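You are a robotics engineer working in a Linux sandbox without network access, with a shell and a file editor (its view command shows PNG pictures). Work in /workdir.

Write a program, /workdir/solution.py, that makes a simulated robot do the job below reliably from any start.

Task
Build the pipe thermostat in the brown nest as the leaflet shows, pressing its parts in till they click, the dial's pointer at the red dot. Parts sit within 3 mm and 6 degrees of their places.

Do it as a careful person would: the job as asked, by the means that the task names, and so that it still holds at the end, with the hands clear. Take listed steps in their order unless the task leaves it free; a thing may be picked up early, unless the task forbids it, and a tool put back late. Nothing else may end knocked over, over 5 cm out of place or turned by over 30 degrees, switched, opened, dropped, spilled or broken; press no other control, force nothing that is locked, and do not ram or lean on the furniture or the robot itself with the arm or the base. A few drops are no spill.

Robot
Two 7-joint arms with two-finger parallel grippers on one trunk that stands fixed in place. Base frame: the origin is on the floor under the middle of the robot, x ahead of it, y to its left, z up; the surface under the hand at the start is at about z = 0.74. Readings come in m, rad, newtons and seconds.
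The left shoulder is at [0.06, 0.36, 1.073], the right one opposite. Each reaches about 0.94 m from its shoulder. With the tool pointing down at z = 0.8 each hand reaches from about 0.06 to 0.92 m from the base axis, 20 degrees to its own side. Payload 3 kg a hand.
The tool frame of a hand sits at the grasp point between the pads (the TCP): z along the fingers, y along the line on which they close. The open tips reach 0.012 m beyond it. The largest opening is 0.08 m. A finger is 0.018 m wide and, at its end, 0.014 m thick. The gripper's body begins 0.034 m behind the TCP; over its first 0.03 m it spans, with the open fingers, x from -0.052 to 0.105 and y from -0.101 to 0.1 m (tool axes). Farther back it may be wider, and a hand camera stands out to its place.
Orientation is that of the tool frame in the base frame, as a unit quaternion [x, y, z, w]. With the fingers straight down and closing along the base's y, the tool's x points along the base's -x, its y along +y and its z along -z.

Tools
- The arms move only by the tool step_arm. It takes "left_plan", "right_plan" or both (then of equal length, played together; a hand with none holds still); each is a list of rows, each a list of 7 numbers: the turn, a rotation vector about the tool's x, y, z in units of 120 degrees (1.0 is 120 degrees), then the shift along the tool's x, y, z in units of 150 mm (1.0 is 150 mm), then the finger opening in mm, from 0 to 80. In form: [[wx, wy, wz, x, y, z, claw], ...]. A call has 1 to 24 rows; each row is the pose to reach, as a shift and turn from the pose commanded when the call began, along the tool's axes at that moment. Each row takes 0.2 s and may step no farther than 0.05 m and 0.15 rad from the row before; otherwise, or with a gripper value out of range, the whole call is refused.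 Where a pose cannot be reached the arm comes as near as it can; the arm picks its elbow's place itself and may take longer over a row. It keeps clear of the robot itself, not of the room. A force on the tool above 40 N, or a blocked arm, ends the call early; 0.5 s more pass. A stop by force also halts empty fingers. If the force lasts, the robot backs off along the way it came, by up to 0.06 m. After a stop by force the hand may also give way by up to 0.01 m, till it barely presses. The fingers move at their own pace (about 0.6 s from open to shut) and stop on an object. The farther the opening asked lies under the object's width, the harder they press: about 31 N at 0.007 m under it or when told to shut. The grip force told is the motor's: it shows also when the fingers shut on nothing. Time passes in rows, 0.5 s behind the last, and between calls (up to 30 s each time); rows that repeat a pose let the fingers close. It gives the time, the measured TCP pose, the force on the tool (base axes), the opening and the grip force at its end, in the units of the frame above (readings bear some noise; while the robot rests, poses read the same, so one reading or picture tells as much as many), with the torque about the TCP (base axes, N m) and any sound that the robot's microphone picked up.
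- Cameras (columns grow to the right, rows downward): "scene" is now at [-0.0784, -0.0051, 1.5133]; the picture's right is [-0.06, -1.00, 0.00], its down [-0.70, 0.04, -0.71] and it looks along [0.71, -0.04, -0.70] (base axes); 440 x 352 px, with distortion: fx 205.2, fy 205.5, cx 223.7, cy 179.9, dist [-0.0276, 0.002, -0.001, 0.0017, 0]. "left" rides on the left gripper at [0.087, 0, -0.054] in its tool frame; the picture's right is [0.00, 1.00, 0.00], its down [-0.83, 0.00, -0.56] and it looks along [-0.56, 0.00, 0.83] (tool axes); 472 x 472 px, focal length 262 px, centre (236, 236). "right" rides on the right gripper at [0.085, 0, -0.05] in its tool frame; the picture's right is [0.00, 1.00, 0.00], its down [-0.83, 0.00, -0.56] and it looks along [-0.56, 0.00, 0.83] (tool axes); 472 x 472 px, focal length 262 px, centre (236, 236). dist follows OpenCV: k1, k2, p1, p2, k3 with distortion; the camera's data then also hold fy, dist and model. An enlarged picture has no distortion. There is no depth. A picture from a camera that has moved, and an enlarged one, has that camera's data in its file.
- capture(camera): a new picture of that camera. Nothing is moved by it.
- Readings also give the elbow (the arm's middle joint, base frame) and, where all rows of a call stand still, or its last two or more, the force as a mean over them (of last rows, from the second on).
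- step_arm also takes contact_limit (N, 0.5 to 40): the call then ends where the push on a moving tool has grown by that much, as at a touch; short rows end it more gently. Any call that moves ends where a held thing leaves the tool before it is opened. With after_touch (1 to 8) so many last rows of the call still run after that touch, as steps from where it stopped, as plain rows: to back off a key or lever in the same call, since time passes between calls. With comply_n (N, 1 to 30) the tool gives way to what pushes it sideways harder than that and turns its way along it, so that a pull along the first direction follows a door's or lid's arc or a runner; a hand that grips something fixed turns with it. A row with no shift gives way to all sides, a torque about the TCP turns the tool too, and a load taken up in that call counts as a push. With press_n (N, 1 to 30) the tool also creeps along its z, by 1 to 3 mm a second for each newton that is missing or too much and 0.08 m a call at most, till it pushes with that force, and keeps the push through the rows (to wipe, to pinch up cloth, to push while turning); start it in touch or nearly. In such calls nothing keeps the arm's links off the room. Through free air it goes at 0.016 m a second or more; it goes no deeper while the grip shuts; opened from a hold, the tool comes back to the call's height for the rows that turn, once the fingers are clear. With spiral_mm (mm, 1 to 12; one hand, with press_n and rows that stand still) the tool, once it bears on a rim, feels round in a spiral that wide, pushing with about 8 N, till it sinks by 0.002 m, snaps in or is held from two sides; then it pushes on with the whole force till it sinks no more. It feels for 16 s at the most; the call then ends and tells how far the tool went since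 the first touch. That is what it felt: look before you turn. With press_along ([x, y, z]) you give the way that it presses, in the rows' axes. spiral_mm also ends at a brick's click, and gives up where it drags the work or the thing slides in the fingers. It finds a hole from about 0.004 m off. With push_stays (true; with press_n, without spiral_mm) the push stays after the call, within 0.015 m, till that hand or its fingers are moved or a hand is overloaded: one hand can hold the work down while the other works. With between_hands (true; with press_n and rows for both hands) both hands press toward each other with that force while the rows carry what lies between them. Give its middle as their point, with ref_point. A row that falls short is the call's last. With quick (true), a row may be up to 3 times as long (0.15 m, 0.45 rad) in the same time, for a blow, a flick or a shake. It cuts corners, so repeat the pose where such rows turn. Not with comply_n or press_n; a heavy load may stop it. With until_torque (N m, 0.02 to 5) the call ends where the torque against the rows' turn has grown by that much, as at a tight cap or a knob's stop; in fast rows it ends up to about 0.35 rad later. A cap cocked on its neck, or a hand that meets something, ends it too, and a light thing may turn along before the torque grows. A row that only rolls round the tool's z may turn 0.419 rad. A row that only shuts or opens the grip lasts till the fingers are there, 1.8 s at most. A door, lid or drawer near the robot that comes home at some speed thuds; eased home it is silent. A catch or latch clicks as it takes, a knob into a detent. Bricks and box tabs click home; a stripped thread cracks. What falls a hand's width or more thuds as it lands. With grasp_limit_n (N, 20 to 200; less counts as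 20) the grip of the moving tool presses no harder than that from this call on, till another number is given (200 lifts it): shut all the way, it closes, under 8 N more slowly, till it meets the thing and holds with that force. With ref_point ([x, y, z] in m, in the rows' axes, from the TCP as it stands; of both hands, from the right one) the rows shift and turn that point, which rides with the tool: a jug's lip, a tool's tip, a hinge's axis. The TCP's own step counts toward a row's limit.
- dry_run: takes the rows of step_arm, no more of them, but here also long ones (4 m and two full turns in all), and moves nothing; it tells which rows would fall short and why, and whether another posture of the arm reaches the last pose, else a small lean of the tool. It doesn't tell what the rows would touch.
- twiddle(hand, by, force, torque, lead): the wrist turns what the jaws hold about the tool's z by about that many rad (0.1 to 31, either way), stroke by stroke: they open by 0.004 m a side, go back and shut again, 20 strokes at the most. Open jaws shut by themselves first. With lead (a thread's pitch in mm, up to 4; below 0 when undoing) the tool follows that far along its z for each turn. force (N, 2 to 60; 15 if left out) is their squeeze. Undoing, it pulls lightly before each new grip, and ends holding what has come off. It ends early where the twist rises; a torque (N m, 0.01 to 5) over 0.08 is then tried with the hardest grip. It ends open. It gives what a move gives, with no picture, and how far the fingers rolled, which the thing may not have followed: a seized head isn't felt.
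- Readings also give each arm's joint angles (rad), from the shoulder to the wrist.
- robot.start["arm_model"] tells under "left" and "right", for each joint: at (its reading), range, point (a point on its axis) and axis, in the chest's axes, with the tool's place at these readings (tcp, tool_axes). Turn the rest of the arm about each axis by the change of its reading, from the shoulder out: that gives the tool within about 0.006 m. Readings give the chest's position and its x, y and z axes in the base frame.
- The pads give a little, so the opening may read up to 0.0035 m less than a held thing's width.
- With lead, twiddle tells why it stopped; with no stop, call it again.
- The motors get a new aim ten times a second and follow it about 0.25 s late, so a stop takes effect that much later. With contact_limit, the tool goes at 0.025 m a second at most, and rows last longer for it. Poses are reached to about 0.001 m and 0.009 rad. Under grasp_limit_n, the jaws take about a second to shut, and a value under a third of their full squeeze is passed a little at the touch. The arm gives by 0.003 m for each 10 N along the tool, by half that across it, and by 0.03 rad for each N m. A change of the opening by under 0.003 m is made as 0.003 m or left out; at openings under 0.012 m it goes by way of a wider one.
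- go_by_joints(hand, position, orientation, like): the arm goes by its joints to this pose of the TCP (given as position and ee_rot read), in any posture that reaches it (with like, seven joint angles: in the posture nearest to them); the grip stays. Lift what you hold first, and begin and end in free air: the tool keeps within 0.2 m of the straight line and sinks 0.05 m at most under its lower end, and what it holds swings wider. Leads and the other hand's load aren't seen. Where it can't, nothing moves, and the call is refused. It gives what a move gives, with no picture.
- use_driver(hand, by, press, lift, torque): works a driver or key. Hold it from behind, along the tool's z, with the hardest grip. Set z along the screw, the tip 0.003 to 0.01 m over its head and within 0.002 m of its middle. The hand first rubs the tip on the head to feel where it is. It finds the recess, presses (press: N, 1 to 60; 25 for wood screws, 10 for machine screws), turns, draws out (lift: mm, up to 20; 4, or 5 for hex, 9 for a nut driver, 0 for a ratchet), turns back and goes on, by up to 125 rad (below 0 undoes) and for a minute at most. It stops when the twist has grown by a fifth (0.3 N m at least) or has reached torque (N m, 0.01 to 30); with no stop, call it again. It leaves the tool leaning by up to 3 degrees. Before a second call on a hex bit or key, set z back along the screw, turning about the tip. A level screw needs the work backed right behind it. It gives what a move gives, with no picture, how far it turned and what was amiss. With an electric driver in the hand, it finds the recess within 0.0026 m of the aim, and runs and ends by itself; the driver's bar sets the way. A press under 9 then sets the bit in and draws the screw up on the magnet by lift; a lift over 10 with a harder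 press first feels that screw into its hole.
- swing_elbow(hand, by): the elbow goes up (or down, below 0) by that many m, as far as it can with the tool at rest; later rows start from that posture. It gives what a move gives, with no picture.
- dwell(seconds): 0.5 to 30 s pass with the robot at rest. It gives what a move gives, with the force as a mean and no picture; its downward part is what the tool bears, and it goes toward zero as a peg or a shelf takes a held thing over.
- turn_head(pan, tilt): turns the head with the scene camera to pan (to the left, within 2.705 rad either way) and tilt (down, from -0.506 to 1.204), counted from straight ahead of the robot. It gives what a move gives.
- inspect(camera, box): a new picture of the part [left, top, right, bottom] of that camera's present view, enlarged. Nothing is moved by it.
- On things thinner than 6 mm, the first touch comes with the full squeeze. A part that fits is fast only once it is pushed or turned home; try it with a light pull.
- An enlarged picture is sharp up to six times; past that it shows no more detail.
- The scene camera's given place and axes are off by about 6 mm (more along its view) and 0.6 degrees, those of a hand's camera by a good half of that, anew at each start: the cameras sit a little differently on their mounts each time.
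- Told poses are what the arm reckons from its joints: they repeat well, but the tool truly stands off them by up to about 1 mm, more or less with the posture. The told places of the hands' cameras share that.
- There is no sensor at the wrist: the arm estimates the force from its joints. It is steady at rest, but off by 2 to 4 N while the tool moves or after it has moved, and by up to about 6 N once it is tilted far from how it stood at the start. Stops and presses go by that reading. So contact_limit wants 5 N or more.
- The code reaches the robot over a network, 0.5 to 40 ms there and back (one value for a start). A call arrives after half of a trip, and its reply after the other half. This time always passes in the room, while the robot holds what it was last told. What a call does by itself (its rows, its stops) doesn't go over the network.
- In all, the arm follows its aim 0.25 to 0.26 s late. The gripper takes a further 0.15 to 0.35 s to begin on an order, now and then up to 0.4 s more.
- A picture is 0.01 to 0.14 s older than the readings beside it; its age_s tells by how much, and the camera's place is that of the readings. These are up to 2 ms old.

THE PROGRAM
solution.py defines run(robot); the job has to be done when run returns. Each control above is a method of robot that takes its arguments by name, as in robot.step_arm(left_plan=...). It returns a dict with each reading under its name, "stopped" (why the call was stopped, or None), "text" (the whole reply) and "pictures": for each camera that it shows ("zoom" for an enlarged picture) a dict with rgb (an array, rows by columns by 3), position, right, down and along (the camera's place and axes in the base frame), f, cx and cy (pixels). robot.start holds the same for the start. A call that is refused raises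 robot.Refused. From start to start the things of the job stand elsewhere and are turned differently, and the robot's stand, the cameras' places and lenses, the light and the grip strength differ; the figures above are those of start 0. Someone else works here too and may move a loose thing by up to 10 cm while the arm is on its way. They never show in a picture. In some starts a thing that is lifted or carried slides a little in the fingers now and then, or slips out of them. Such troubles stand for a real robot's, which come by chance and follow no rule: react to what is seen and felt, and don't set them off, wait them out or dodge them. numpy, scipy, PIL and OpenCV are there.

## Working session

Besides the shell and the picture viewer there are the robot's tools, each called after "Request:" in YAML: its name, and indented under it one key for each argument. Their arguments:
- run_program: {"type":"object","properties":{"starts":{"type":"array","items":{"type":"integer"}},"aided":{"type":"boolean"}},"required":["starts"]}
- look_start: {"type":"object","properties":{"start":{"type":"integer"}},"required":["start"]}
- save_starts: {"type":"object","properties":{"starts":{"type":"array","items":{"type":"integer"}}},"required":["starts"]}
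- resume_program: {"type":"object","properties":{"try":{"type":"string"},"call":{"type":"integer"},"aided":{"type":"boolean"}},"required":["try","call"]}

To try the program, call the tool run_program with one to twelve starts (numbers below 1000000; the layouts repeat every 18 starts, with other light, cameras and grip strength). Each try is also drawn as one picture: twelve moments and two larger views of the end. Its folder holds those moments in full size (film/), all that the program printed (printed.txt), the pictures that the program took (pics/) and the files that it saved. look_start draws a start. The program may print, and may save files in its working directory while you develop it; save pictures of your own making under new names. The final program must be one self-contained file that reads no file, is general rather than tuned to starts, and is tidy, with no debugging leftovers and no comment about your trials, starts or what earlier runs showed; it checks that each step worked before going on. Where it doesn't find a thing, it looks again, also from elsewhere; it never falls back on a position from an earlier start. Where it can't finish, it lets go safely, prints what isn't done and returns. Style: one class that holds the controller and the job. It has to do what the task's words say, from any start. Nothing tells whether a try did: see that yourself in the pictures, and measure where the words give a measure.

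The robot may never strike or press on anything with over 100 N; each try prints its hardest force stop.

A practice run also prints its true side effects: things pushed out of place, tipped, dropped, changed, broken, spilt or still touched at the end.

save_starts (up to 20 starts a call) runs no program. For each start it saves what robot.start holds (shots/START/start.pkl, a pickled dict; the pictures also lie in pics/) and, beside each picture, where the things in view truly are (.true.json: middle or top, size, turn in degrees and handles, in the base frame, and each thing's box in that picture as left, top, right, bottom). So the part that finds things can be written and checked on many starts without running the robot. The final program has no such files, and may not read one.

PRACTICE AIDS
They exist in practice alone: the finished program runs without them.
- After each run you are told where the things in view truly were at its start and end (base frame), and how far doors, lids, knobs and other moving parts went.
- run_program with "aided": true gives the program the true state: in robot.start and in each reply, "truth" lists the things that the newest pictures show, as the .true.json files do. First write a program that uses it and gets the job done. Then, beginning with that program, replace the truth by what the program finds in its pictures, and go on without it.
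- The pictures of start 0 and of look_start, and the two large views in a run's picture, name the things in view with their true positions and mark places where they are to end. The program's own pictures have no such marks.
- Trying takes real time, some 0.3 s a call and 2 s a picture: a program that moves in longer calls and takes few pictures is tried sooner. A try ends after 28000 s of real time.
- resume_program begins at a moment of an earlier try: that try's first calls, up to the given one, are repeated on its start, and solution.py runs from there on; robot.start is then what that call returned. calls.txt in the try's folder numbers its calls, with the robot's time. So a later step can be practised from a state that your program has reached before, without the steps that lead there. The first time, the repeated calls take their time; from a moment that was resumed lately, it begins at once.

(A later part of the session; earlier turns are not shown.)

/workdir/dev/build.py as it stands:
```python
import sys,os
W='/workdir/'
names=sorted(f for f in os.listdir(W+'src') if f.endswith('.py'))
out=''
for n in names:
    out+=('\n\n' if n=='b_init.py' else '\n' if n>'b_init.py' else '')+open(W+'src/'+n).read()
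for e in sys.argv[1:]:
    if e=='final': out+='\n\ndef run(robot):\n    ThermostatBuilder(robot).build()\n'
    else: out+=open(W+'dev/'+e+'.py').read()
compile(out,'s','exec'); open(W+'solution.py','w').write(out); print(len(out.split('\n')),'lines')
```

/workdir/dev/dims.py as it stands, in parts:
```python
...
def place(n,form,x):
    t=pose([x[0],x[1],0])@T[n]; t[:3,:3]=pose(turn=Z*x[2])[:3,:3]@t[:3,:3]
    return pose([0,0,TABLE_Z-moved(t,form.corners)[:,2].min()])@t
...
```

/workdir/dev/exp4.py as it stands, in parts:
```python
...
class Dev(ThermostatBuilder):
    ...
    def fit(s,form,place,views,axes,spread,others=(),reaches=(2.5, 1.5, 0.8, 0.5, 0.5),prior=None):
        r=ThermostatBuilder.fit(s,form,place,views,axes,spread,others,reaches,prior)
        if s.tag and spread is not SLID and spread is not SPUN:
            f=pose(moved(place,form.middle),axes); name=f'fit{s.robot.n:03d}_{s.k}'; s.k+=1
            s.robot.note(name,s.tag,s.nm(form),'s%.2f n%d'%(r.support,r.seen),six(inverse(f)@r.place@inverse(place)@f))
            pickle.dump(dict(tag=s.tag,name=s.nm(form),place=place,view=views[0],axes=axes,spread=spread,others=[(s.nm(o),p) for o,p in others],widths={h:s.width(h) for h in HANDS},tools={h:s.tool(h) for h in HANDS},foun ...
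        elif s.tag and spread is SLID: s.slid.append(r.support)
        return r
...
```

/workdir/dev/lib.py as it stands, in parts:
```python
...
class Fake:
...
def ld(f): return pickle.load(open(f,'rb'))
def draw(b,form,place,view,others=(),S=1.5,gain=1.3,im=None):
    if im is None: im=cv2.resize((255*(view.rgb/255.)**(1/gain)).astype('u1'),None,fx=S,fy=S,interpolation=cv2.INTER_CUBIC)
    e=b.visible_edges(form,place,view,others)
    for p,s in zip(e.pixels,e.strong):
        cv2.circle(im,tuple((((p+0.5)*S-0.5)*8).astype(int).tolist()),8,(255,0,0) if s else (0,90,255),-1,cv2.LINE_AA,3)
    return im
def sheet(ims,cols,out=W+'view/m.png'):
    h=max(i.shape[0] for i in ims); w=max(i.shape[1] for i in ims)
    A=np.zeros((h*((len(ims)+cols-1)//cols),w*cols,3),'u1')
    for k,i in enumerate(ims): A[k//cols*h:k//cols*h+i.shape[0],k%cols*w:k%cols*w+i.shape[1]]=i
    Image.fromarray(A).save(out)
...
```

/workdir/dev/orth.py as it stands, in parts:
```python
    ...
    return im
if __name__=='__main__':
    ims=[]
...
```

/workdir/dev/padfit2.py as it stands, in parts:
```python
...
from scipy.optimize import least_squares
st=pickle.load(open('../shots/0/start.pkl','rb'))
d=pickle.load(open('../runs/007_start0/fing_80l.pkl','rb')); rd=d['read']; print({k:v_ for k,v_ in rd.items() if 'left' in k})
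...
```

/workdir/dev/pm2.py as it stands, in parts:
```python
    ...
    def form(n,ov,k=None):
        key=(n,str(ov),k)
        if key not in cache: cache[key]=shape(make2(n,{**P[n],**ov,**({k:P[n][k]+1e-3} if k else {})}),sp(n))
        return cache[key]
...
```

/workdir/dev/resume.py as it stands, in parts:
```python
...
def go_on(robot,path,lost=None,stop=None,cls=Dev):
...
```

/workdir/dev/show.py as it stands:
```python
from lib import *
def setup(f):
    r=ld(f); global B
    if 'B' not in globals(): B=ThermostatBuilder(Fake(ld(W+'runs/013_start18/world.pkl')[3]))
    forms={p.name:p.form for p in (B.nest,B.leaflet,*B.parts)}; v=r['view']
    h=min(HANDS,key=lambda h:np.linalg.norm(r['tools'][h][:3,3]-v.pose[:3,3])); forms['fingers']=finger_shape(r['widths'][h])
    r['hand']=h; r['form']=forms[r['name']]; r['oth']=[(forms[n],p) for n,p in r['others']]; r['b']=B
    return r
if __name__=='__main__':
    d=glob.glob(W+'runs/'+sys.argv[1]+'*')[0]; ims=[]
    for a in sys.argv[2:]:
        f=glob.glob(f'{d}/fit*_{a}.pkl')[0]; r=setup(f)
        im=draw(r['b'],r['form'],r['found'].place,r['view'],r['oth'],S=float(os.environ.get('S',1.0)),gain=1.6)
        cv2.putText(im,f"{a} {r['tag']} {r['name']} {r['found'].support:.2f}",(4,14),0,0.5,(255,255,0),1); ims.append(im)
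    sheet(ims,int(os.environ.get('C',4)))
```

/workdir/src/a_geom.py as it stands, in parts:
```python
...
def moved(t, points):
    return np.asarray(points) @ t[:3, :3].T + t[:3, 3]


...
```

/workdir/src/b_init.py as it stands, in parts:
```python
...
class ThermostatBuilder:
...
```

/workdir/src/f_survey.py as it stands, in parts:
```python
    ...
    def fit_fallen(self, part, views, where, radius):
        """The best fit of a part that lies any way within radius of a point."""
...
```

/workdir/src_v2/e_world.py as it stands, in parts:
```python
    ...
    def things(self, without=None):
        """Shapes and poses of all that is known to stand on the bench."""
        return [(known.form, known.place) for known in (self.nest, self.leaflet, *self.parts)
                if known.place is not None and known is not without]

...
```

```bash
cd /workdir; cat > dev/exp6.py <<'E'
def run(robot): go_on(robot,'022_start41/world049.pkl',('base shell','left'),'base shell')
E
python dev/build.py proxy exp4 resume exp6; ls runs; cat dev/lg.sh; cat dev/sumr.py; W=170 dev/lg.sh 022_start41 44 66
```

```text
1622 lines
002_start1
003_start0
004_start0
005_start0
006_start0
007_start0
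008_start0
009_start0
010_start18
010_start19
010_start20
010_start21
010_start22
010_start23
010_start24
010_start25
010_start26
011_start27
011_start28
011_start29
011_start30
011_start31
011_start32
011_start33
011_start34
011_start35
012_start18
012_start19
012_start23
013_start18
013_start19
013_start20
013_start21
013_start22
013_start23
013_start24
013_start25
013_start26
014_start27
014_start28
014_start29
014_start30
014_start31
014_start32
014_start33
014_start34
014_start35
015_start18
016_start18
017_start18
018_start18
019_start36
019_start37
019_start38
019_start39
020_start37
021_start36
021_start37
021_start38
021_start39
022_start40
022_start41
022_start42
022_start43
022_start44
022_start45
022_start46
022_start47
023_start43
#!/bin/bash
# usage: lg.sh run from to
sed -n "${2:-1},${3:-9999}p" /workdir/runs/$1*/log.txt | grep -v "^[0-9]* inspect" | sed -e "s/'like': \[[^]]*\], //" -e "s/, 'orientation': \[[^]]*\]//" -e "s/step_arm {'\([lr]\)[a-z]*_plan': /\1 /" -e "s/, 'press_along': \[[^]]*\]//" -e "s/go_by_joints {'hand': '\([lr]\)[a-z]*', 'position':/\1 go/" -e "s/rows last //" -e "s/-\?0\.0,/0,/g" -e "s/'//g" | cut -c1-${W:-190}
import sys,glob,re
for d in sorted(glob.glob('/workdir/runs/'+sys.argv[1]+'*')):
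    L=open(d+'/log.txt').read().split('\n'); out=[]
    for i,l in enumerate(L):
        if l.startswith('## plan'):
            w=l.split(); m=re.search(r'plan (\w\w\w).*? (left|right|NONE)(?: w(\d+) tilt (\S+) yaw (\S+) (\w+))?',l)
            out.append('|%s %s'%(m[1],'NONE' if m[2]=='NONE' else f'{m[2][0]}{m[3]}/{m[4]}{"" if m[6]=="bench" else m[6][0].upper()}'))
        elif l.startswith('## pressed'):
            v=eval(l[l.index('['):]); out.append(('ok' if ' True' in l else 'STUCK')+('' if 'base' in l or ' click' in l else ' NOCLICK')+'(%.1f %.1f %.1f %.1f°)'%(v[0],v[1],v[2],v[5]))
        elif ' check ' in l and l.startswith('##'): out.append(re.search(r's\d\.\d\d',l)[0]+('/%.1f°'%eval(l[l.index('['):])[5] if 'dial' in l else ''))
        elif l.startswith('## hunt'): out.append('HUNT<'+l[7:]+'>')
        elif l.startswith('## ADJUST'): out.append('ADJUST')
        elif l.startswith('## INJECT'): out.append('INJECT')
        elif l.startswith('## fit'):
            s=float(re.search(r' s(\d\.\d\d)',l)[1]); v=eval(l[l.index('['):])
            if 'look_again' in l and s<0.7: out.append(f'LOOK{s}@{i}')
            elif 'refit_load' in l and (s<0.55 or max(map(abs,v[:3]))>1.5 or max(map(abs,v[3:]))>4): out.append(f'LOAD{s}{[round(x) for x in v]}@{i}')
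            elif 'refit_work nest' in l and s<0.7: out.append(f'NEST{s}@{i}')
        elif l.startswith('## slid'):
            v=eval(l[l.index('['):]) if '[' in l else None
            if v is None or 'False' in l or max(map(abs,v[:3]))>2 or max(map(abs,v[3:]))>4: out.append(f'SLID{v and [round(x) for x in v]}@{i}')
        elif l.startswith('## survey'): out.append('survey' if 'True' in l else 'SURVEY'+l[15:])
        elif l.startswith('## calibrate') and 'False' in l: out.append('CALFAIL')
        elif 'TRAVEL FAILED' in l: out.append(f'TRAVEL@{i}')
        elif 'REFUSED' in l: out.append(f'REFUSED@{i}')
        elif l.startswith('## dest None'): out.append(f'NODEST@{i}')
        elif 'spiral_mm' in l: out.append(f'spiral@{i}')
        elif "'press_n': 7" in l: out.append('p7')
        elif "'press_n': 30" in l: out.append('P30')
        if not l.startswith('##'):
            if 'heard' in l and 'snap' not in l: out.append(l[l.index('heard'):][:30]+f'@{i}')
            if 'left the tool' in l: out.append(f'DROP@{i}')
            elif 'stopped' in l and 'force on the tool changed' not in l: out.append('STOP:'+l[l.index('stopped'):][8:70]+f'@{i}')
            if 'out of reach' in l: out.append(f'REACH@{i}')
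    print(d[-9:],' '.join(out),'\n')
28 l 4 [0, 0, 0, 6.1, -1.3, 13.9, 25.2]} -> t36.1 [789.5, -24.6, 791.5] F[-0.4, 1.0, -1.5] w25.1 g0 
29 l 9 [0, 0, 0, 12.0, 0, 32.9, 25.2], contact_limit: 8} -> t38.4 [789.4, -24.0, 757.1] F[-1.5, 2.3, -1.3] w25.1 g0 
30 l 5 [0, 0, 0, 0, 0, 0, 0.0]} -> t40.3 [789.3, -24.0, 756.8] F[-1.0, 1.9, -0.5] w18.4 g40 
31 l 7 [0, 0, 0, -17.1, 0, -47.0, 0.0]} -> t42.2 [789.0, -24.1, 807.2] F[-1.8, -0.4, 0.3] w18.4 g40 
## fit032_1 refit_load grommet s0.99 n63 [0.12, 0.01, -0.34, 0.03, 0.57, -0.06]
## dest [ 0.587 -0.017  0.74 ]
33 l go [0.59, -0.021, 0.807]} -> t45.4 [589.7, -21.2, 807.1] F[-0.9, 3.5, 1.2] w18.4 g40 
## fit034_2 refit_load grommet s0.22 n69 [-0.99, 0.08, -0.37, -0.01, -5.25, 0.05]
## slid? False best 0.43 [0, 0, 0, 0, 0, 0.0]
## fit035_3 refit_load grommet s0.21 n69 [-0.99, 0.05, -0.38, 0.03, -5.31, 0.02]
## slid? False best 0.43 [0, 0, 0, 0, 0, 0.0]
## dest [ 0.587 -0.017  0.74 ]
36 l go [0.59, -0.021, 0.807]} -> t47.8 [589.8, -21.3, 807.0] F[-0.9, 3.5, 1.3] w18.4 g40 
## fit037_4 refit_load grommet s0.22 n68 [-0.64, 0.36, -0.55, 0.05, -5.51, 0.3]
## slid? False best 0.45 [0, 0, 0, 0, 0, 0.0]
## fit038_5 refit_load grommet s0.20 n68 [-1.19, 0.2, -0.26, 0.04, -5.45, 0.4]
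## slid? False best 0.42 [0, 0, 0, 0, 0, 0.0]
## dest [ 0.587 -0.017  0.74 ]
```

Request:
resume_program:
  try: "022_start41"
  call: 60

```text
start 41: the program ran to its end; ended at 344 s after 94 calls; force stops 0; side effects: none; picture: runs/024_start41/film.png
truly, at the start (base frame, m): black base shell middle [0.823, 0.324, 0.748], turned 38.0 degrees; brown bimetal switch middle [0.678, 0.078, 0.754], turned 178.0 degrees; white terminal block middle [0.83, 0.23, 0.749], turned -61.0 degrees; orange pilot light middle [0.829, -0.082, 0.746], turned 119.0 degrees; black cable grommet middle [0.79, -0.028, 0.749], turned 17.0 degrees; cream cover middle [0.716, -0.116, 0.754], turned -170.0 degrees; black dial middle [0.687, -0.22, 0.747], turned -127.0 degrees; yellow test lead middle [0.669, -0.47, 0.742]; yellow sample thermostat middle [0.782, -0.448, 0.745], turned -90.0 degrees
truly, at the end (base frame, m): black base shell middle [0.77, 0.079, 0.758], turned -90.0 degrees; brown bimetal switch middle [0.678, 0.078, 0.754], turned 178.0 degrees; white terminal block middle [0.589, -0.194, 0.749], turned 6.0 degrees; orange pilot light middle [0.829, -0.082, 0.746], turned 119.0 degrees; black cable grommet middle [0.588, -0.021, 0.749], turned 120.0 degrees; cream cover middle [0.716, -0.116, 0.754], turned -170.0 degrees; black dial middle [0.687, -0.22, 0.747], turned -127.0 degrees; leaflet middle [1.024, 0.107, 0.873], turned -96.0 degrees; yellow test lead middle [0.669, -0.47, 0.742]; red test lead middle [0.673, -0.56, 0.742]
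home 1000000 323s
```

```bash
cd /workdir; W=200 dev/lg.sh 024_start41; ls runs/024_start41
```

```text
1 l 7 [0, 0, 0, 0, -0.2, -50, 0.0]} -> t97.1 [793.2, 155.4, 870.7] F[-1.5, 0.1, 1.6] w0.0 g30 
2 l go [0.69, 0.3, 1.03]} -> t99.5 [690.2, 298.9, 1030.1] F[-1.5, 0.1, 1.4] w0.0 g30 
3 l 5 [0, 0, 0, 0, 0, 0, 14.0]} -> t102.0 [689.9, 299.9, 1030.1] F[-1.7, 0.5, 1.4] w14.0 g0 
4 capture {camera: left}  taken
## rec base shell [0.788 0.205 0.75 ] 0.033 0.23
## rec terminal block [0.788 0.205 0.75 ] 0.066 0.94
## rec base shell [0.787 0.188 0.75 ] 0.027 0.24
7 l go [0.4, 0.36, 1.0]} -> t106.8 [399.6, 359.8, 1000.2] F[-1.4, -0.1, 1.2] w14.0 g0 
8 r go [0.69, 0, 1.03]} -> t110.3 [689.6, 0.6, 1030.3] F[-1.3, -0.3, 1.3] w14.3 g0 
9 r 5 [0, 0, 0, 0, 0, 0, 14.0]} -> t111.8 [689.7, 0.3, 1030.4] F[-1.3, -0.3, 1.2] w14.3 g0 
10 capture {camera: right}  taken
## rec base shell [0.789 0.19  0.75 ] 0.024 0.17
## changes [] strays [([0.787, 0.188], np.float64(0.065)), ([0.789, 0.19], np.float64(0.063))]
12 r go [0.4, -0.36, 1.0]} -> t116.4 [399.4, -360.6, 999.6] F[0.9, 1.3, 2.1] w14.3 g0 
13 l go [0.767, 0.188, 0.889]} -> t119.2 [767.5, 187.4, 888.5] F[-1.9, 1.2, 1.8] w14.0 g0 
15 l go [0.782, 0.169, 0.889]} -> t121.8 [782.2, 169.2, 888.2] F[-0.1, 1.1, 0.3] w14.0 g0 
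17 l go [0.781, 0.187, 0.887]} -> t124.5 [781.4, 186.1, 887.8] F[-1.6, 0.3, 0.6] w14.0 g0 
18 l go [0.782, 0.207, 0.889]} -> t127.1 [782.3, 206.7, 888.5] F[-2.0, 0.6, 0.6] w14.0 g0 
## hunt019 base shell [0.787 0.188 0.75 ] 0.024 3 e30 s0.54 n636 [0.791 0.178 0.75 ] up [-0.06  0.17 -0.98] 33s
## survey True []
20 l go [0.76, 0.085, 0.95]} -> t160.0 [760.1, 84.7, 949.8] F[-1.9, 2.5, 1.9] w14.0 g0 
## plan base shell NONE {}
## plan terminal block left w30 tilt -0 yaw -79 bench {direct: False}
22 l 5 [0, 0, 0, 0, 0, 0, 36.0]} -> t170.0 [760.1, 84.5, 949.8] F[-1.5, 2.5, 1.9] w35.9 g0 
23 l go [0.828, 0.235, 0.805]} -> t172.8 [828.4, 235.5, 805.6] F[-2.6, 1.5, 1.7] w35.9 g0 
## fit024_0 look_again terminal block s0.94 n256 [0.41, -0.99, 0.44, 0, 0, 0.06]
25 l 3 [0, 0, -0.1, -1.0, 0.2, 14.6, 36.0]} -> t174.1 [828.8, 233.9, 790.9] F[-2.0, 1.8, 0.9] w35.9 g0 
26 l 9 [0, 0, 0, 0, 0, 35.0, 36.0], contact_limit: 8} -> t176.4 [828.6, 234.9, 755.5] F[-1.0, 2.2, 1.8] w35.9 g0 
27 l 5 [0, 0, 0, 0, 0, 0, 0.0]} -> t178.3 [828.7, 234.8, 755.6] F[-1.1, 2.2, 1.9] w29.2 g40 
28 l 7 [0, 0, 0, 0, 0, -50, 0.0]} -> t180.2 [828.7, 234.5, 805.7] F[-1.6, 1.4, 0.4] w29.2 g40 
## fit029_1 refit_load terminal block s0.83 n212 [-0.71, -0.02, -0.07, -0.05, 0.85, -0.08]
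## slid? True best 0.91 [-0.82, -0.03, 0.14, -0.1, -0.08, -0.12]
## dest [ 0.601 -0.193  0.749]
30 l go [0.59, -0.193, 0.806]} -> t183.8 [589.7, -193.4, 806.1] F[-2.0, 0.8, 0.9] w29.2 g39 
## fit031_2 refit_load terminal block s0.84 n212 [0.05, -0.02, -0.2, -0.01, 0.63, 0.12]
32 l 11 [0, 0, 0, 0, 0, 42.1, 0.0], contact_limit: 8} -> t186.6 [590.1, -193.1, 764.1] F[-2.1, 2.2, 0.5] w29.2 g40 
33 l 5 [0, 0, 0, 0, 0, 9.0, 0.0], contact_limit: 6} -> t188.1 [590.2, -193.0, 755.7] F[-1.0, 1.8, 0.1] w29.2 g40 
34 l go [0.59, -0.193, 0.756]} -> t188.8 [590.1, -192.9, 755.7] F[-1.1, 2.0, -0.2] w29.2 g40 
35 l 5 [0, 0, 0, 0, 0, 0, 36.0]} -> t190.8 [590.1, -192.9, 755.8] F[-1.2, 2.0, -0.3] w36.2 g0 
36 l 7 [0, 0, 0, 0.1, -0.1, -50, 36.0]} -> t192.7 [590.3, -192.6, 806.2] F[-2.7, 0.5, 0.5] w36.2 g0 
## plan base shell NONE {}
37 l go [0.705, 0.048, 0.929]} -> t197.7 [704.7, 48.1, 929.5] F[-0.8, 0.1, 0.3] w36.2 g0 
38 l go [0.69, 0.3, 1.03]} -> t200.0 [689.6, 300.3, 1030.2] F[-1.9, 2.1, 0.5] w36.2 g0 
39 l 5 [0, 0, 0, 0, 0, 0, 14.0]} -> t201.9 [689.6, 300.2, 1030.2] F[-1.7, 2.2, 0.3] w14.3 g0 
40 capture {camera: left}  taken
## rec base shell [0.787 0.187 0.75 ] 0.026 0.22
42 l go [0.4, 0.36, 1.0]} -> t205.7 [399.8, 360.6, 999.8] F[0.2, 0.7, 1.4] w14.3 g0 
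43 r go [0.69, 0, 1.03]} -> t209.1 [689.6, 0.1, 1030.0] F[-0.4, -0.8, 1.3] w14.3 g0 
44 capture {camera: right}  taken
## rec base shell [0.79  0.187 0.75 ] 0.024 0.36
46 r go [0.4, -0.36, 1.0]} -> t213.7 [400.1, -359.8, 1000.2] F[1.2, 1.9, -0.5] w14.3 g0 
47 l go [0.76, 0.085, 0.95]} -> t217.2 [760.3, 84.4, 950.5] F[-1.8, 1.9, 1.6] w14.3 g0 
## changes [([0.715, 0.048, 0.761], np.float64(0.036))] strays [([0.787, 0.187], np.float64(0.064)), ([0.79, 0.187], np.float64(0.063))]
49 l go [0.768, 0.187, 0.889]} -> t218.8 [767.6, 187.2, 888.5] F[-1.8, -0.2, 0.5] w14.3 g0 
51 l go [0.782, 0.168, 0.889]} -> t221.4 [782.3, 168.5, 888.9] F[-3.6, 0.7, 0.9] w14.3 g0 
53 l go [0.782, 0.186, 0.888]} -> t224.1 [781.3, 185.7, 887.9] F[-0.8, 0.3, -0.4] w14.3 g0 
54 l go [0.782, 0.206, 0.889]} -> t226.7 [781.7, 205.6, 888.2] F[-1.0, 2.3, 1.1] w14.3 g0 
## hunt055 base shell [0.787 0.187 0.75 ] 0.023 3 e152 s0.71 n660 [0.781 0.176 0.751] up [ 0.06 -0.17 -0.98] 34s
## survey True []
## plan base shell NONE {}
56 l go [0.69, 0.3, 1.03]} -> t259.2 [689.7, 300, 1029.8] F[-1.1, 2.4, 0.0] w14.3 g0 
57 capture {camera: left}  taken
## rec base shell [0.787 0.187 0.75 ] 0.027 0.26
59 l go [0.4, 0.36, 1.0]} -> t263.0 [399.8, 360.3, 999.7] F[-1.3, 2.3, 0.6] w14.3 g0 
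60 r go [0.69, 0, 1.03]} -> t266.3 [690.1, 0, 1030.1] F[-0.4, -1.3, -0.3] w14.3 g0 
61 capture {camera: right}  taken
## rec base shell [0.789 0.188 0.75 ] 0.024 0.20
63 r go [0.4, -0.36, 1.0]} -> t271.0 [400, -360.5, 1000.7] F[-0.9, -0.5, 2.1] w14.3 g0 
64 l go [0.76, 0.085, 0.95]} -> t274.5 [760.5, 84.5, 949.5] F[-1.7, 2.5, 1.6] w14.3 g0 
## changes [([0.715, 0.151, 0.762], np.float64(0.016))] strays [([0.787, 0.187], np.float64(0.065)), ([0.789, 0.188], np.float64(0.063))]
66 l go [0.768, 0.187, 0.889]} -> t276.1 [768.1, 187.1, 888.4] F[-1.8, -1.0, 1.0] w14.3 g0 
68 l go [0.782, 0.168, 0.889]} -> t278.7 [782.0, 168.1, 888.3] F[-0.3, -0.1, 2.8] w14.3 g0 
70 l go [0.781, 0.186, 0.887]} -> t281.4 [781.7, 185.4, 887.0] F[-3.0, 0.5, 1.1] w14.3 g0 
71 l go [0.782, 0.206, 0.889]} -> t284.0 [782.1, 205.7, 888.3] F[-1.3, 1.4, -0.5] w14.3 g0 
## hunt072 base shell [0.787 0.187 0.75 ] 0.024 3 e1427 s0.78 n882 [0.781 0.177 0.757] up [0.06 0.23 0.97] 36s
## survey True []
## plan base shell left w45 tilt 4 yaw 15 seat {}
73 l 5 [0, 0, 0, 0, 0, 0, 57.4]} -> t315.9 [782.1, 205.7, 888.2] F[-1.1, 1.5, -0.7] w57.8 g0 
74 l go [0.786, 0.181, 0.821]} -> t318.6 [785.3, 181.6, 820.4] F[0.8, 2.1, 0.0] w57.8 g0 
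## fit075_3 look_again base shell s0.93 n290 [0.13, -0.04, -0.46, 0, -0.03, -0.04]
76 l 4 [0, 0, 0, -1.1, 3.5, 15.0, 57.4]} -> t320.1 [785.5, 181.3, 805.7] F[-2.3, 2.0, 1.2] w57.8 g0 
77 l 9 [0, 0, 0, -2.1, 8.0, 34.0, 57.4], contact_limit: 8} -> t322.5 [785.8, 181.6, 770.2] F[-1.4, 0.6, 1.4] w57.8 g0 
78 l 5 [0, 0, 0, 0, 0, 0, 0.0]} -> t324.4 [785.9, 181.6, 770.4] F[-1.3, 0.6, 1.5] w44.0 g40 
79 l 7 [0, 0, 0, 3.0, -11.4, -48.6, 0.0]} -> t326.3 [785.5, 181.8, 820.2] F[-0.4, 1.3, 0.6] w44.0 g40 
## fit080_4 refit_load base shell s0.94 n255 [-0.02, -0.05, 0.01, -0.13, -0.17, -0.14]
## dest seat
81 l go [0.77, 0.085, 0.824]} -> t329.7 [770.4, 84.3, 823.6] F[-2.3, 0, 0.4] w44.0 g39 
## fit082_5 refit_load base shell s0.97 n255 [-0.03, -0.02, 0, -0.03, -0.03, -0.02]
## fit083_6 refit_work nest s0.96 n90 [-0.48, 0.1, -1.66, 0.06, 0.05, -0.05]
84 l 11 [0, 0, 0.1, -0.1, 0.5, 30.7, 0.0], contact_limit: 8} -> t332.7 [769.8, 84.8, 792.9] F[-0.2, 3.9, 0.4] w44.0 g40 
## fit085_7 refit_load base shell s0.95 n254 [0.16, 0.02, -0.14, -0.11, 0.07, 0.03]
## fit086_8 refit_work nest s1.00 n107 [-0.14, 0.16, -0.3, -0.06, 0, 0.12]
87 l 4 [0.1, 0, -0.2, -0.3, 0.2, 10.4, 0.0], contact_limit: 8} -> t334.3 [769.9, 84.9, 782.7] F[-1.3, 2.6, 3.0] w44.0 g40 
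88 l 9 [0, 0, 0, 0, 0, 13.0, 0.0], contact_limit: 6} -> t336.6 [769.7, 85.2, 772.0] F[-3.9, 1.8, 7.1] w44.0 g40 
89 l 12 [0, 0, 0, 0, 0, 0, 0.0], press_n: 10, comply_n: 3} -> t339.6 [770.2, 85.2, 771.9] F[-6.6, 2.8, 11.3] w44.0 g40 
## pressed base shell True NOCLICK part in frame [0.1, 0.66, -0.26, -0.1, -0.23, -0.18]
90 l go [0.77, 0.085, 0.772]} -> t340.3 [770.2, 85.2, 771.9] F[-2.0, 1.9, 2.5] w44.0 g40 
91 l 5 [0, 0, 0, 0, 0, 0, 57.4]} -> t342.2 [770.2, 85.2, 771.9] F[-1.5, 1.3, 1.9] w57.0 g0 
92 l 7 [0, 0, 0, 0.2, -0.1, -50, 57.4]} -> t344.1 [769.8, 85.5, 821.4] F[-1.0, 0.8, -0.5] w57.0 g0 
## fit093_9 refit_work nest s0.94 n237 [0, 0.18, 0.21, -0.01, 0.07, -0.08]
## fit094_10 check base shell s0.82 n281 [0.49, -0.35, -0.28, -0.19, 0.03, 0.02]
calls.txt
diff048.pkl
diff065.pkl
film
film.png
fit024_0.pkl
fit029_1.pkl
fit031_2.pkl
fit075_3.pkl
fit080_4.pkl
fit082_5.pkl
fit083_6.pkl
fit085_7.pkl
fit086_8.pkl
fit093_9.pkl
fit094_10.pkl
hunt019.pkl
hunt055.pkl
hunt072.pkl
log.txt
pics
printed.txt
solution.py
world021.pkl
world036.pkl
world055.pkl
world072.pkl
```

View /workdir/runs/024_start41/film.png

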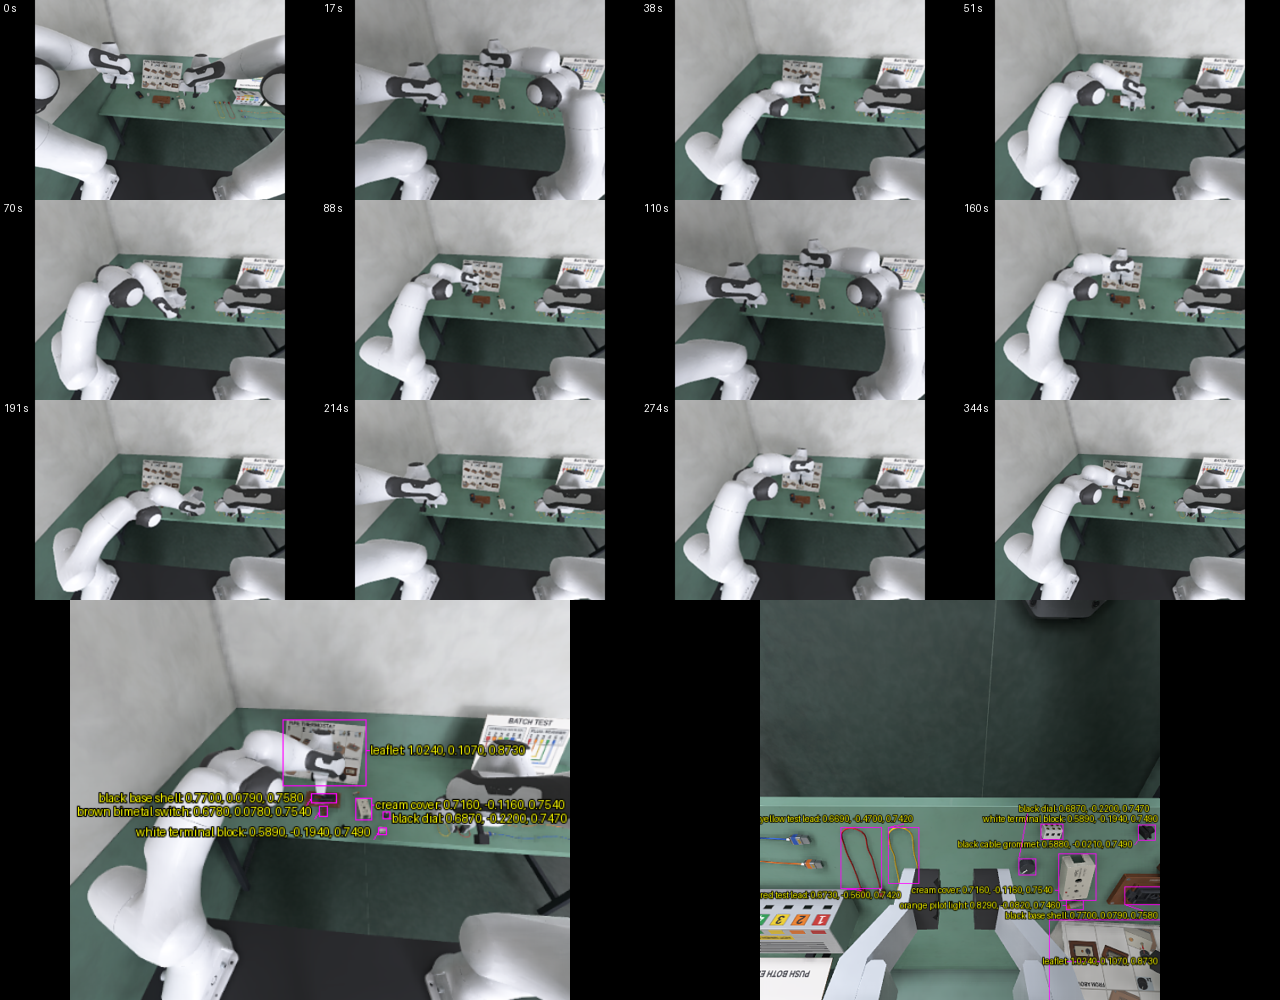

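```bash
cd /workdir/dev; cat lib.py; cat show2.py
```

```text
import sys,pickle,glob,time,os
from PIL import Image
W='/workdir/'
SRC=['a_geom','a_parts','b_init','d_arm','c_vision']
def source(extra=()):
    names=sorted(f for f in os.listdir(W+'src') if f.endswith('.py'))
    out=''
    for n in names:
        t=open(W+'src/'+n).read()
        out+=('\n\n' if n=='b_init.py' else '\n' if n>'b_init.py' and not n.startswith('z') else '')+t
    return out
exec(source())
class Fake:
    class Refused(Exception): pass
    def __init__(s,start): s.start=start
def rdir(k): return glob.glob(W+f'runs/01[01]_start{k}')[0]
def ld(f): return pickle.load(open(f,'rb'))
def draw(b,form,place,view,others=(),S=1.5,gain=1.3,im=None):
    if im is None: im=cv2.resize((255*(view.rgb/255.)**(1/gain)).astype('u1'),None,fx=S,fy=S,interpolation=cv2.INTER_CUBIC)
    e=b.visible_edges(form,place,view,others)
    for p,s in zip(e.pixels,e.strong):
        cv2.circle(im,tuple((((p+0.5)*S-0.5)*8).astype(int).tolist()),8,(255,0,0) if s else (0,90,255),-1,cv2.LINE_AA,3)
    return im
def sheet(ims,cols,out=W+'view/m.png'):
    h=max(i.shape[0] for i in ims); w=max(i.shape[1] for i in ims)
    A=np.zeros((h*((len(ims)+cols-1)//cols),w*cols,3),'u1')
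    for k,i in enumerate(ims): A[k//cols*h:k//cols*h+i.shape[0],k%cols*w:k%cols*w+i.shape[1]]=i
    Image.fromarray(A).save(out)
np.set_printoptions(suppress=True,linewidth=200)
from show import *
ims=[]
for a in sys.argv[1:]:
    run,i=a.split(':'); raw=i.endswith('r'); i=i.rstrip('r'); r=setup(glob.glob(W+f'runs/{run[:3]}_start{run[4:]}/fit*_{i}.pkl')[0]); S=float(os.environ.get('S',1.0))
    im=cv2.resize((255*(r['view'].rgb/255.)**(1/1.6)).astype('u1'),None,fx=S,fy=S) if raw else draw(r['b'],r['form'],r['found'].place,r['view'],r['oth'],S=S,gain=1.6)
    cv2.putText(im,f"{a} {r['tag']} {r['name']} {r['found'].support:.2f}",(4,14),0,0.5,(255,255,0),1); ims.append(im)
sheet(ims,int(os.environ.get('C',4)))
```

```bash
cd /workdir/dev; cat > t_hunt.py <<'E'
from lib import *
start=ld(W+'shots/0/start.pkl') if os.path.exists(W+'shots/0/start.pkl') else ld(sorted(glob.glob(W+'shots/*/start.pkl'))[0])
B=ThermostatBuilder(Fake(start))
def load(f):
    h=ld(f)
    for p,pl in zip((B.nest,B.leaflet,*B.parts),h['places']): p.place=pl
    h['part']=next(p for p in B.parts if p.name==h['name']); return h
if __name__=='__main__':
    ims=[]
    for f in sys.argv[2:]:
        h=load(glob.glob(W+'runs/'+f.replace(':','*/hunt')+'.pkl')[0]); part=h['part']; t=time.time()
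        r=h['found'] if sys.argv[1]=='old' else B.fit_fallen(part,h['views'],h['where'],h['radius'])
        print(f,'e%.0f'%r.evidence,*(['s%.2f n%d'%(r.support,r.seen),np.round(moved(r.place,part.form.middle),3),'up',np.round(r.place[2,:3],2)] if r.evidence else []),'%.0fs'%(time.time()-t))
        for v in h['views']: ims.append(draw(B,part.form,r.place,v,B.things(without=part),S=float(os.environ.get('S',1)),gain=1.6))
    sheet(ims,3)
E
python t_hunt.py old 024_start41:019 024_start41:055 024_start41:072
```

```text
024_start41:019 e30 s0.54 n636 [0.791 0.178 0.75 ] up [-0.06  0.17 -0.98] 0s
024_start41:055 e152 s0.71 n660 [0.781 0.176 0.751] up [ 0.06 -0.17 -0.98] 0s
024_start41:072 e1427 s0.78 n882 [0.781 0.177 0.757] up [0.06 0.23 0.97] 0s
```

View /workdir/view/m.png

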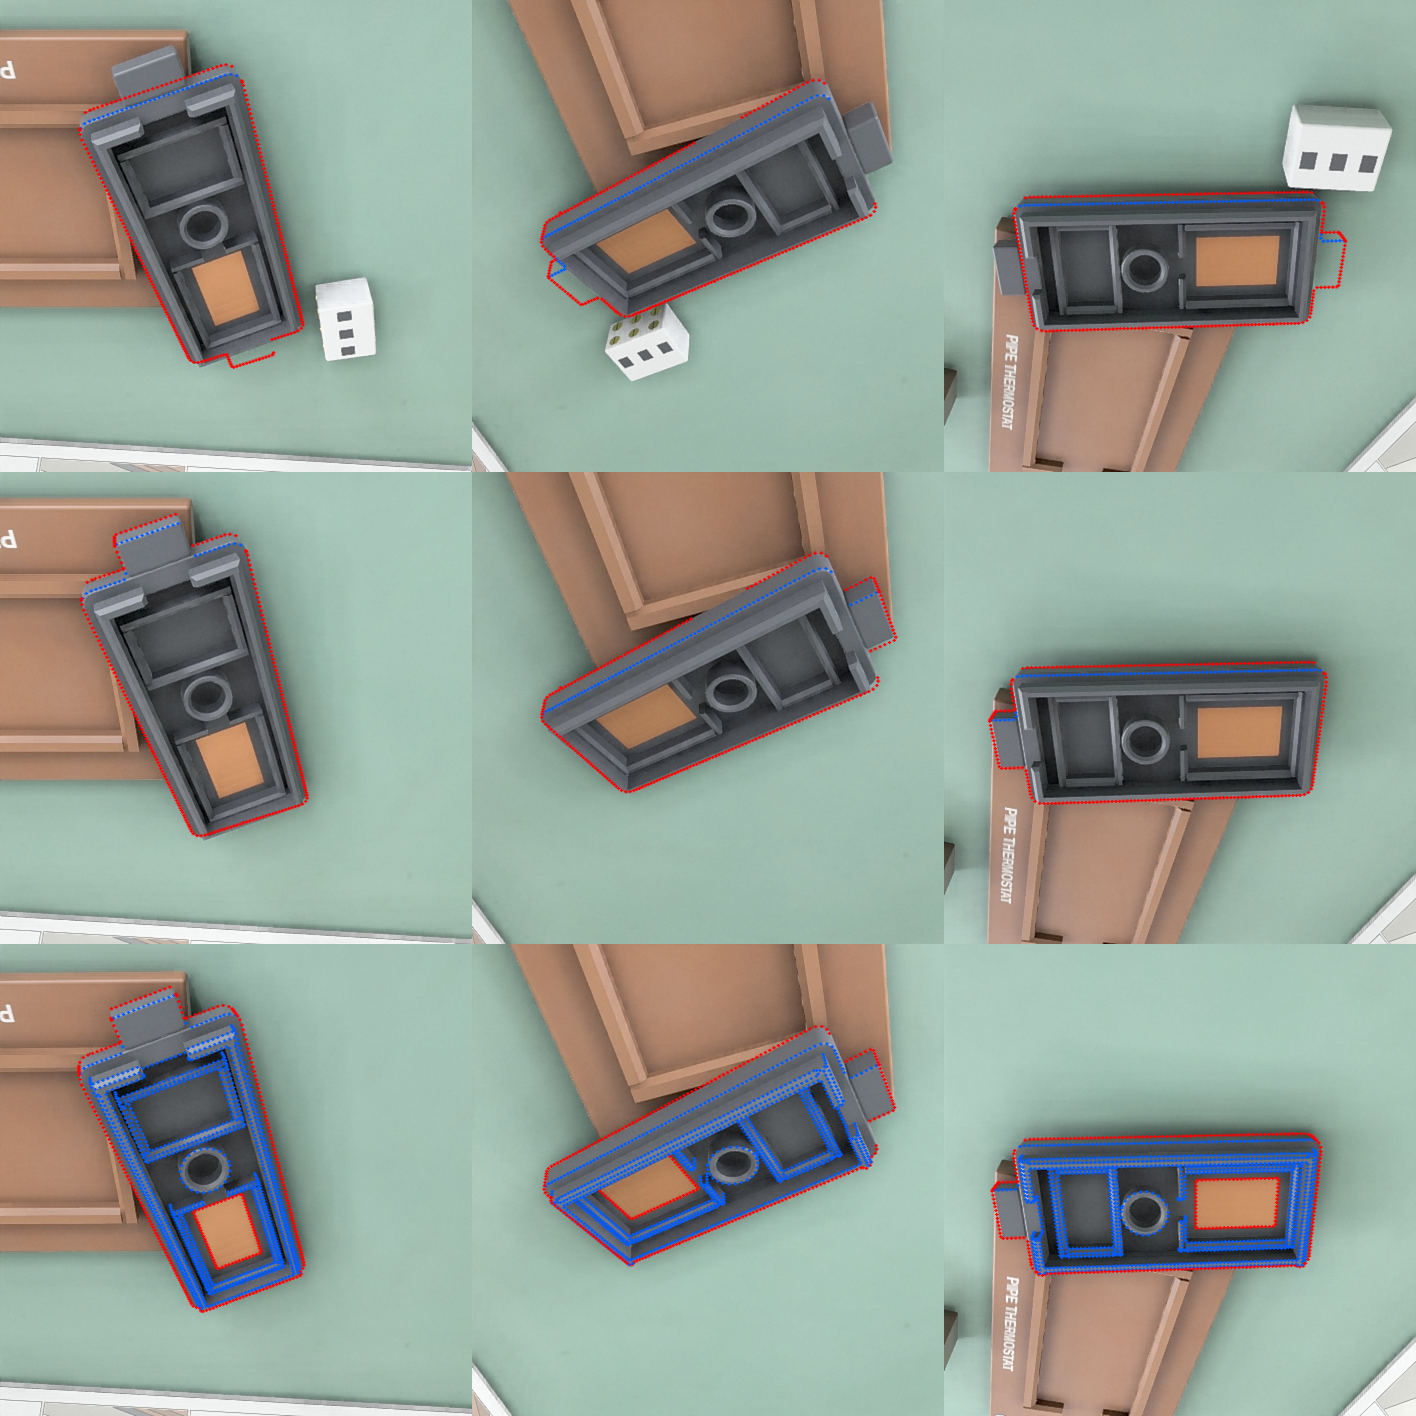

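```bash
cd /workdir; cat > dev/exp6.py <<'E'
def run(robot): go_on(robot,'022_start44/world283.pkl',('dial','right'),'dial')
E
python dev/build.py proxy exp4 resume exp6; cat dev/ed.py; cd dev; python - <<'E'
from lib import *
ims=[]
for f in ('diff048','diff065'):
    a,b=ld(W+'runs/024_start41/'+f+'.pkl')
    ch=b.tone-a.tone; ch=np.linalg.norm(ch-np.median(ch,axis=(0,1)),axis=-1)
    for x in ((a.tone[...,0]-3.5)*120,(b.tone[...,0]-3.5)*120,ch*400):
        ims.append(cv2.resize(np.repeat(np.clip(x,0,255).astype('u1')[...,None],3,2),None,fx=2,fy=2))
sheet(ims,6)
E
```

```text
1622 lines
def sub(f,a,b):
    t=open('/workdir/src/'+f).read(); assert t.count(a)==1,(f,a,t.count(a)); open('/workdir/src/'+f,'w').write(t.replace(a,b))
def cut(f,start,end,new):
    t=open('/workdir/src/'+f).read(); i=t.index(start); j=len(t) if end is None else t.index(end,i+1); open('/workdir/src/'+f,'w').write(t[:i]+new+t[j:])
```

View /workdir/view/m.png

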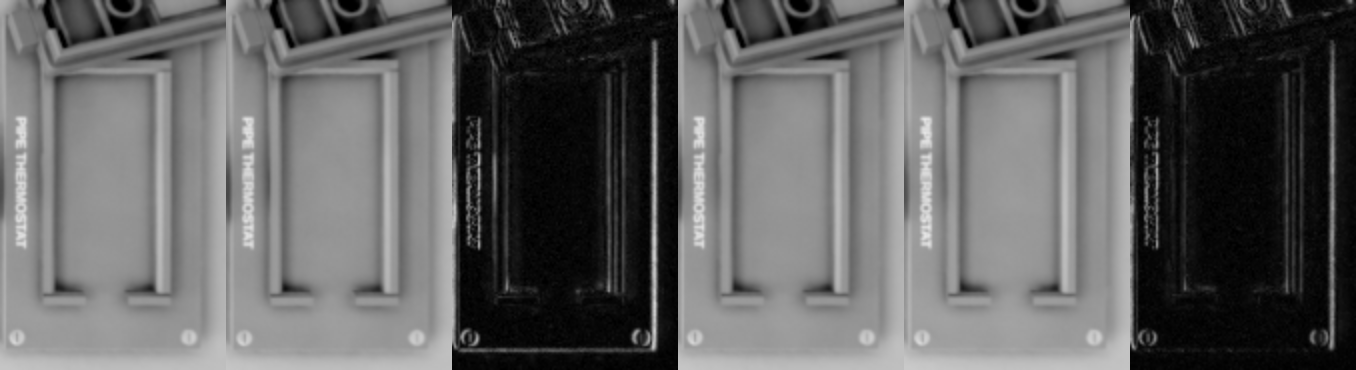

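Request:
resume_program:
  try: "022_start44"
  call: 292

```text
start 44: the program ran to its end; ended at 735 s after 129 calls; force stops 0; side effects: none; picture: runs/025_start44/film.png
truly, at the start (base frame, m): black base shell middle [0.752, 0.2, 0.748], turned -82.0 degrees; brown bimetal switch middle [0.754, 0.378, 0.754], turned 179.0 degrees; white terminal block middle [0.847, 0.119, 0.749], turned 157.0 degrees; orange pilot light middle [0.763, -0.248, 0.746], turned -115.0 degrees; black cable grommet middle [0.674, -0.054, 0.749], turned 118.0 degrees; cream cover middle [0.652, -0.202, 0.754], turned -59.0 degrees; black dial middle [0.783, -0.344, 0.747], turned 19.0 degrees
truly, at the end (base frame, m): black base shell middle [0.77, -0.02, 0.758], turned -90.0 degrees; black cable grommet middle [0.77, -0.071, 0.769], turned -90.0 degrees; cream cover middle [0.77, -0.015, 0.773], turned -90.0 degrees; black dial middle [0.791, -0.124, 0.755], turned 9.0 degrees; yellow test lead middle [0.669, -0.57, 0.742]
home 1111110 326s
```

```bash
cd /workdir; W=200 dev/lg.sh 025_start44 | grep -v "^[0-9]* [lr] \(go\|5 \)" ; ls runs/025_start44 | grep hunt
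```

```text
1 r 7 [0, 0, 0, -9.2, 0.4, -49.1, 0.0]} -> t468.9 [794.6, -114.2, 883.9] F[0, 3.2, -0.3] w0.0 g31 
4 capture {camera: right}  taken
## rec dial [ 0.791 -0.126  0.75 ] 0.01 0.23
7 capture {camera: right}  taken
## rec dial [ 0.725 -0.589  0.75 ] 0.054 0.32
## rec dial [ 0.794 -0.122  0.75 ] 0.01 0.15
## rec dial [ 0.783 -0.631  0.75 ] 0.013 0.21
## changes [] strays [([0.791, -0.126], np.float64(0.018)), ([0.691, -0.546], np.float64(0.104)), ([0.725, -0.589], np.float64(0.063)), ([0.794, -0.122], np.float64(0.018)), ([0.783, -0.631], np.float
## hunt017 dial [ 0.794 -0.122  0.75 ] 0.012 3 e-66 s0.26 n210 [ 0.759 -0.114  0.783] up [-0.2  -0.98  0.08] 10s
21 capture {camera: left}  taken
## rec dial [0.937 0.202 0.75 ] 0.02 0.11
25 capture {camera: right}  taken
## rec dial [ 0.791 -0.122  0.75 ] 0.008 0.11
29 capture {camera: left}  taken
## rec dial [ 0.796 -0.128  0.75 ] 0.016 0.23
32 capture {camera: left}  taken
## rec dial [ 0.792 -0.13   0.75 ] 0.012 0.27
36 capture {camera: right}  taken
39 capture {camera: left}  taken
## rec dial [0.968 0.206 0.75 ] 0.063 0.00
## changes [] strays [([0.791, -0.126], np.float64(0.018)), ([0.691, -0.546], np.float64(0.104)), ([0.725, -0.589], np.float64(0.063)), ([0.794, -0.122], np.float64(0.018)), ([0.783, -0.631], np.float
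## hunt048 dial [ 0.794 -0.122  0.75 ] 0.012 3 e-5 s0.41 n402 [ 0.791 -0.122  0.755] up [ 0.31 -0.4  -0.86] 9s
## survey False [dial]
52 capture {camera: right}  taken
## rec dial [ 0.791 -0.126  0.75 ] 0.011 0.23
55 capture {camera: right}  taken
## rec dial [ 0.724 -0.589  0.75 ] 0.058 0.23
## rec dial [ 0.793 -0.123  0.75 ] 0.012 0.15
## rec dial [ 0.784 -0.631  0.75 ] 0.012 0.23
## changes [([0.74, -0.018, 0.761], np.float64(0.016)), ([0.74, 0.01, 0.761], np.float64(0.011))] strays [([0.791, -0.126], np.float64(0.019)), ([0.69, -0.545], np.float64(0.104)), ([0.724, -0.589], n
## hunt067 dial [ 0.793 -0.123  0.75 ] 0.013 3 e-80 s0.23 n231 [ 0.759 -0.114  0.783] up [-0.91  0.39  0.13] 9s
## hunt074 dial [ 0.74  -0.018  0.761] 0.015 3 e39 s0.54 n91 [ 0.754 -0.012  0.75 ] up [ 0.58 -0.61 -0.54] 10s
## hunt081 dial [0.74  0.01  0.761] 0.02 3 e36 s0.29 n85 [0.755 0.023 0.756] up [ 0.41 -0.68 -0.61] 11s
## survey True []
## plan dial NONE {}
83 capture {camera: right}  taken
## rec dial [ 0.792 -0.126  0.75 ] 0.011 0.23
86 capture {camera: right}  taken
## rec dial [ 0.725 -0.589  0.75 ] 0.057 0.27
## rec dial [ 0.793 -0.123  0.75 ] 0.011 0.14
## rec dial [ 0.783 -0.631  0.75 ] 0.013 0.21
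## changes [] strays [([0.792, -0.126], np.float64(0.019)), ([0.691, -0.545], np.float64(0.104)), ([0.725, -0.589], np.float64(0.065)), ([0.793, -0.123], np.float64(0.02)), ([0.783, -0.631], np.float6
## hunt098 dial [ 0.793 -0.123  0.75 ] 0.013 3 e-72 s0.38 n285 [ 0.794 -0.112  0.741] up [ 0.55 -0.83 -0.13] 10s
101 capture {camera: left}  taken
## rec dial [0.935 0.203 0.75 ] 0.021 0.10
104 capture {camera: left}  taken
## rec dial [ 0.797 -0.129  0.75 ] 0.016 0.24
108 capture {camera: right}  taken
## rec dial [ 0.792 -0.121  0.75 ] 0.008 0.12
112 capture {camera: left}  taken
## rec dial [ 0.793 -0.13   0.75 ] 0.011 0.20
115 capture {camera: left}  taken
## rec dial [0.968 0.207 0.75 ] 0.064 0.00
119 capture {camera: right}  taken
## changes [] strays [([0.792, -0.126], np.float64(0.019)), ([0.691, -0.545], np.float64(0.104)), ([0.725, -0.589], np.float64(0.065)), ([0.793, -0.123], np.float64(0.02)), ([0.783, -0.631], np.float6
## hunt128 dial [ 0.792 -0.121  0.75 ] 0.014 3 e-96 s0.24 n281 [ 0.759 -0.114  0.787] up [ 0.98 -0.16 -0.1 ] 13s
## TRAVEL FAILED left [915.37, 202.57, 888.64, 0, 172.01, 0.0]
## TRAVEL FAILED left [929.81, 183.75, 888.64, -105.63, 137.66, 7.39]
## TRAVEL FAILED left [929.81, 221.39, 888.64, 105.63, 137.66, -7.39]
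## TRAVEL FAILED left [919.93, 190.05, 888.64, -58.98, 162.05, 4.12]
## TRAVEL FAILED left [919.93, 215.1, 888.64, 58.98, 162.05, -4.12]
## TRAVEL FAILED left [944.6, 185.7, 888.64, -152.16, 87.85, 10.64]
## TRAVEL FAILED left [944.6, 219.45, 888.64, 152.16, 87.85, -10.64]
## survey False [dial]
hunt017.pkl
hunt048.pkl
hunt067.pkl
hunt074.pkl
hunt081.pkl
hunt098.pkl
hunt128.pkl
```

```bash
cd /workdir/dev; python t_hunt.py old 025_start44:017 025_start44:048 025_start44:074
```

```text
025_start44:017 e-66 s0.26 n210 [ 0.759 -0.114  0.783] up [-0.2  -0.98  0.08] 0s
025_start44:048 e-5 s0.41 n402 [ 0.791 -0.122  0.755] up [ 0.31 -0.4  -0.86] 0s
025_start44:074 e39 s0.54 n91 [ 0.754 -0.012  0.75 ] up [ 0.58 -0.61 -0.54] 0s
```

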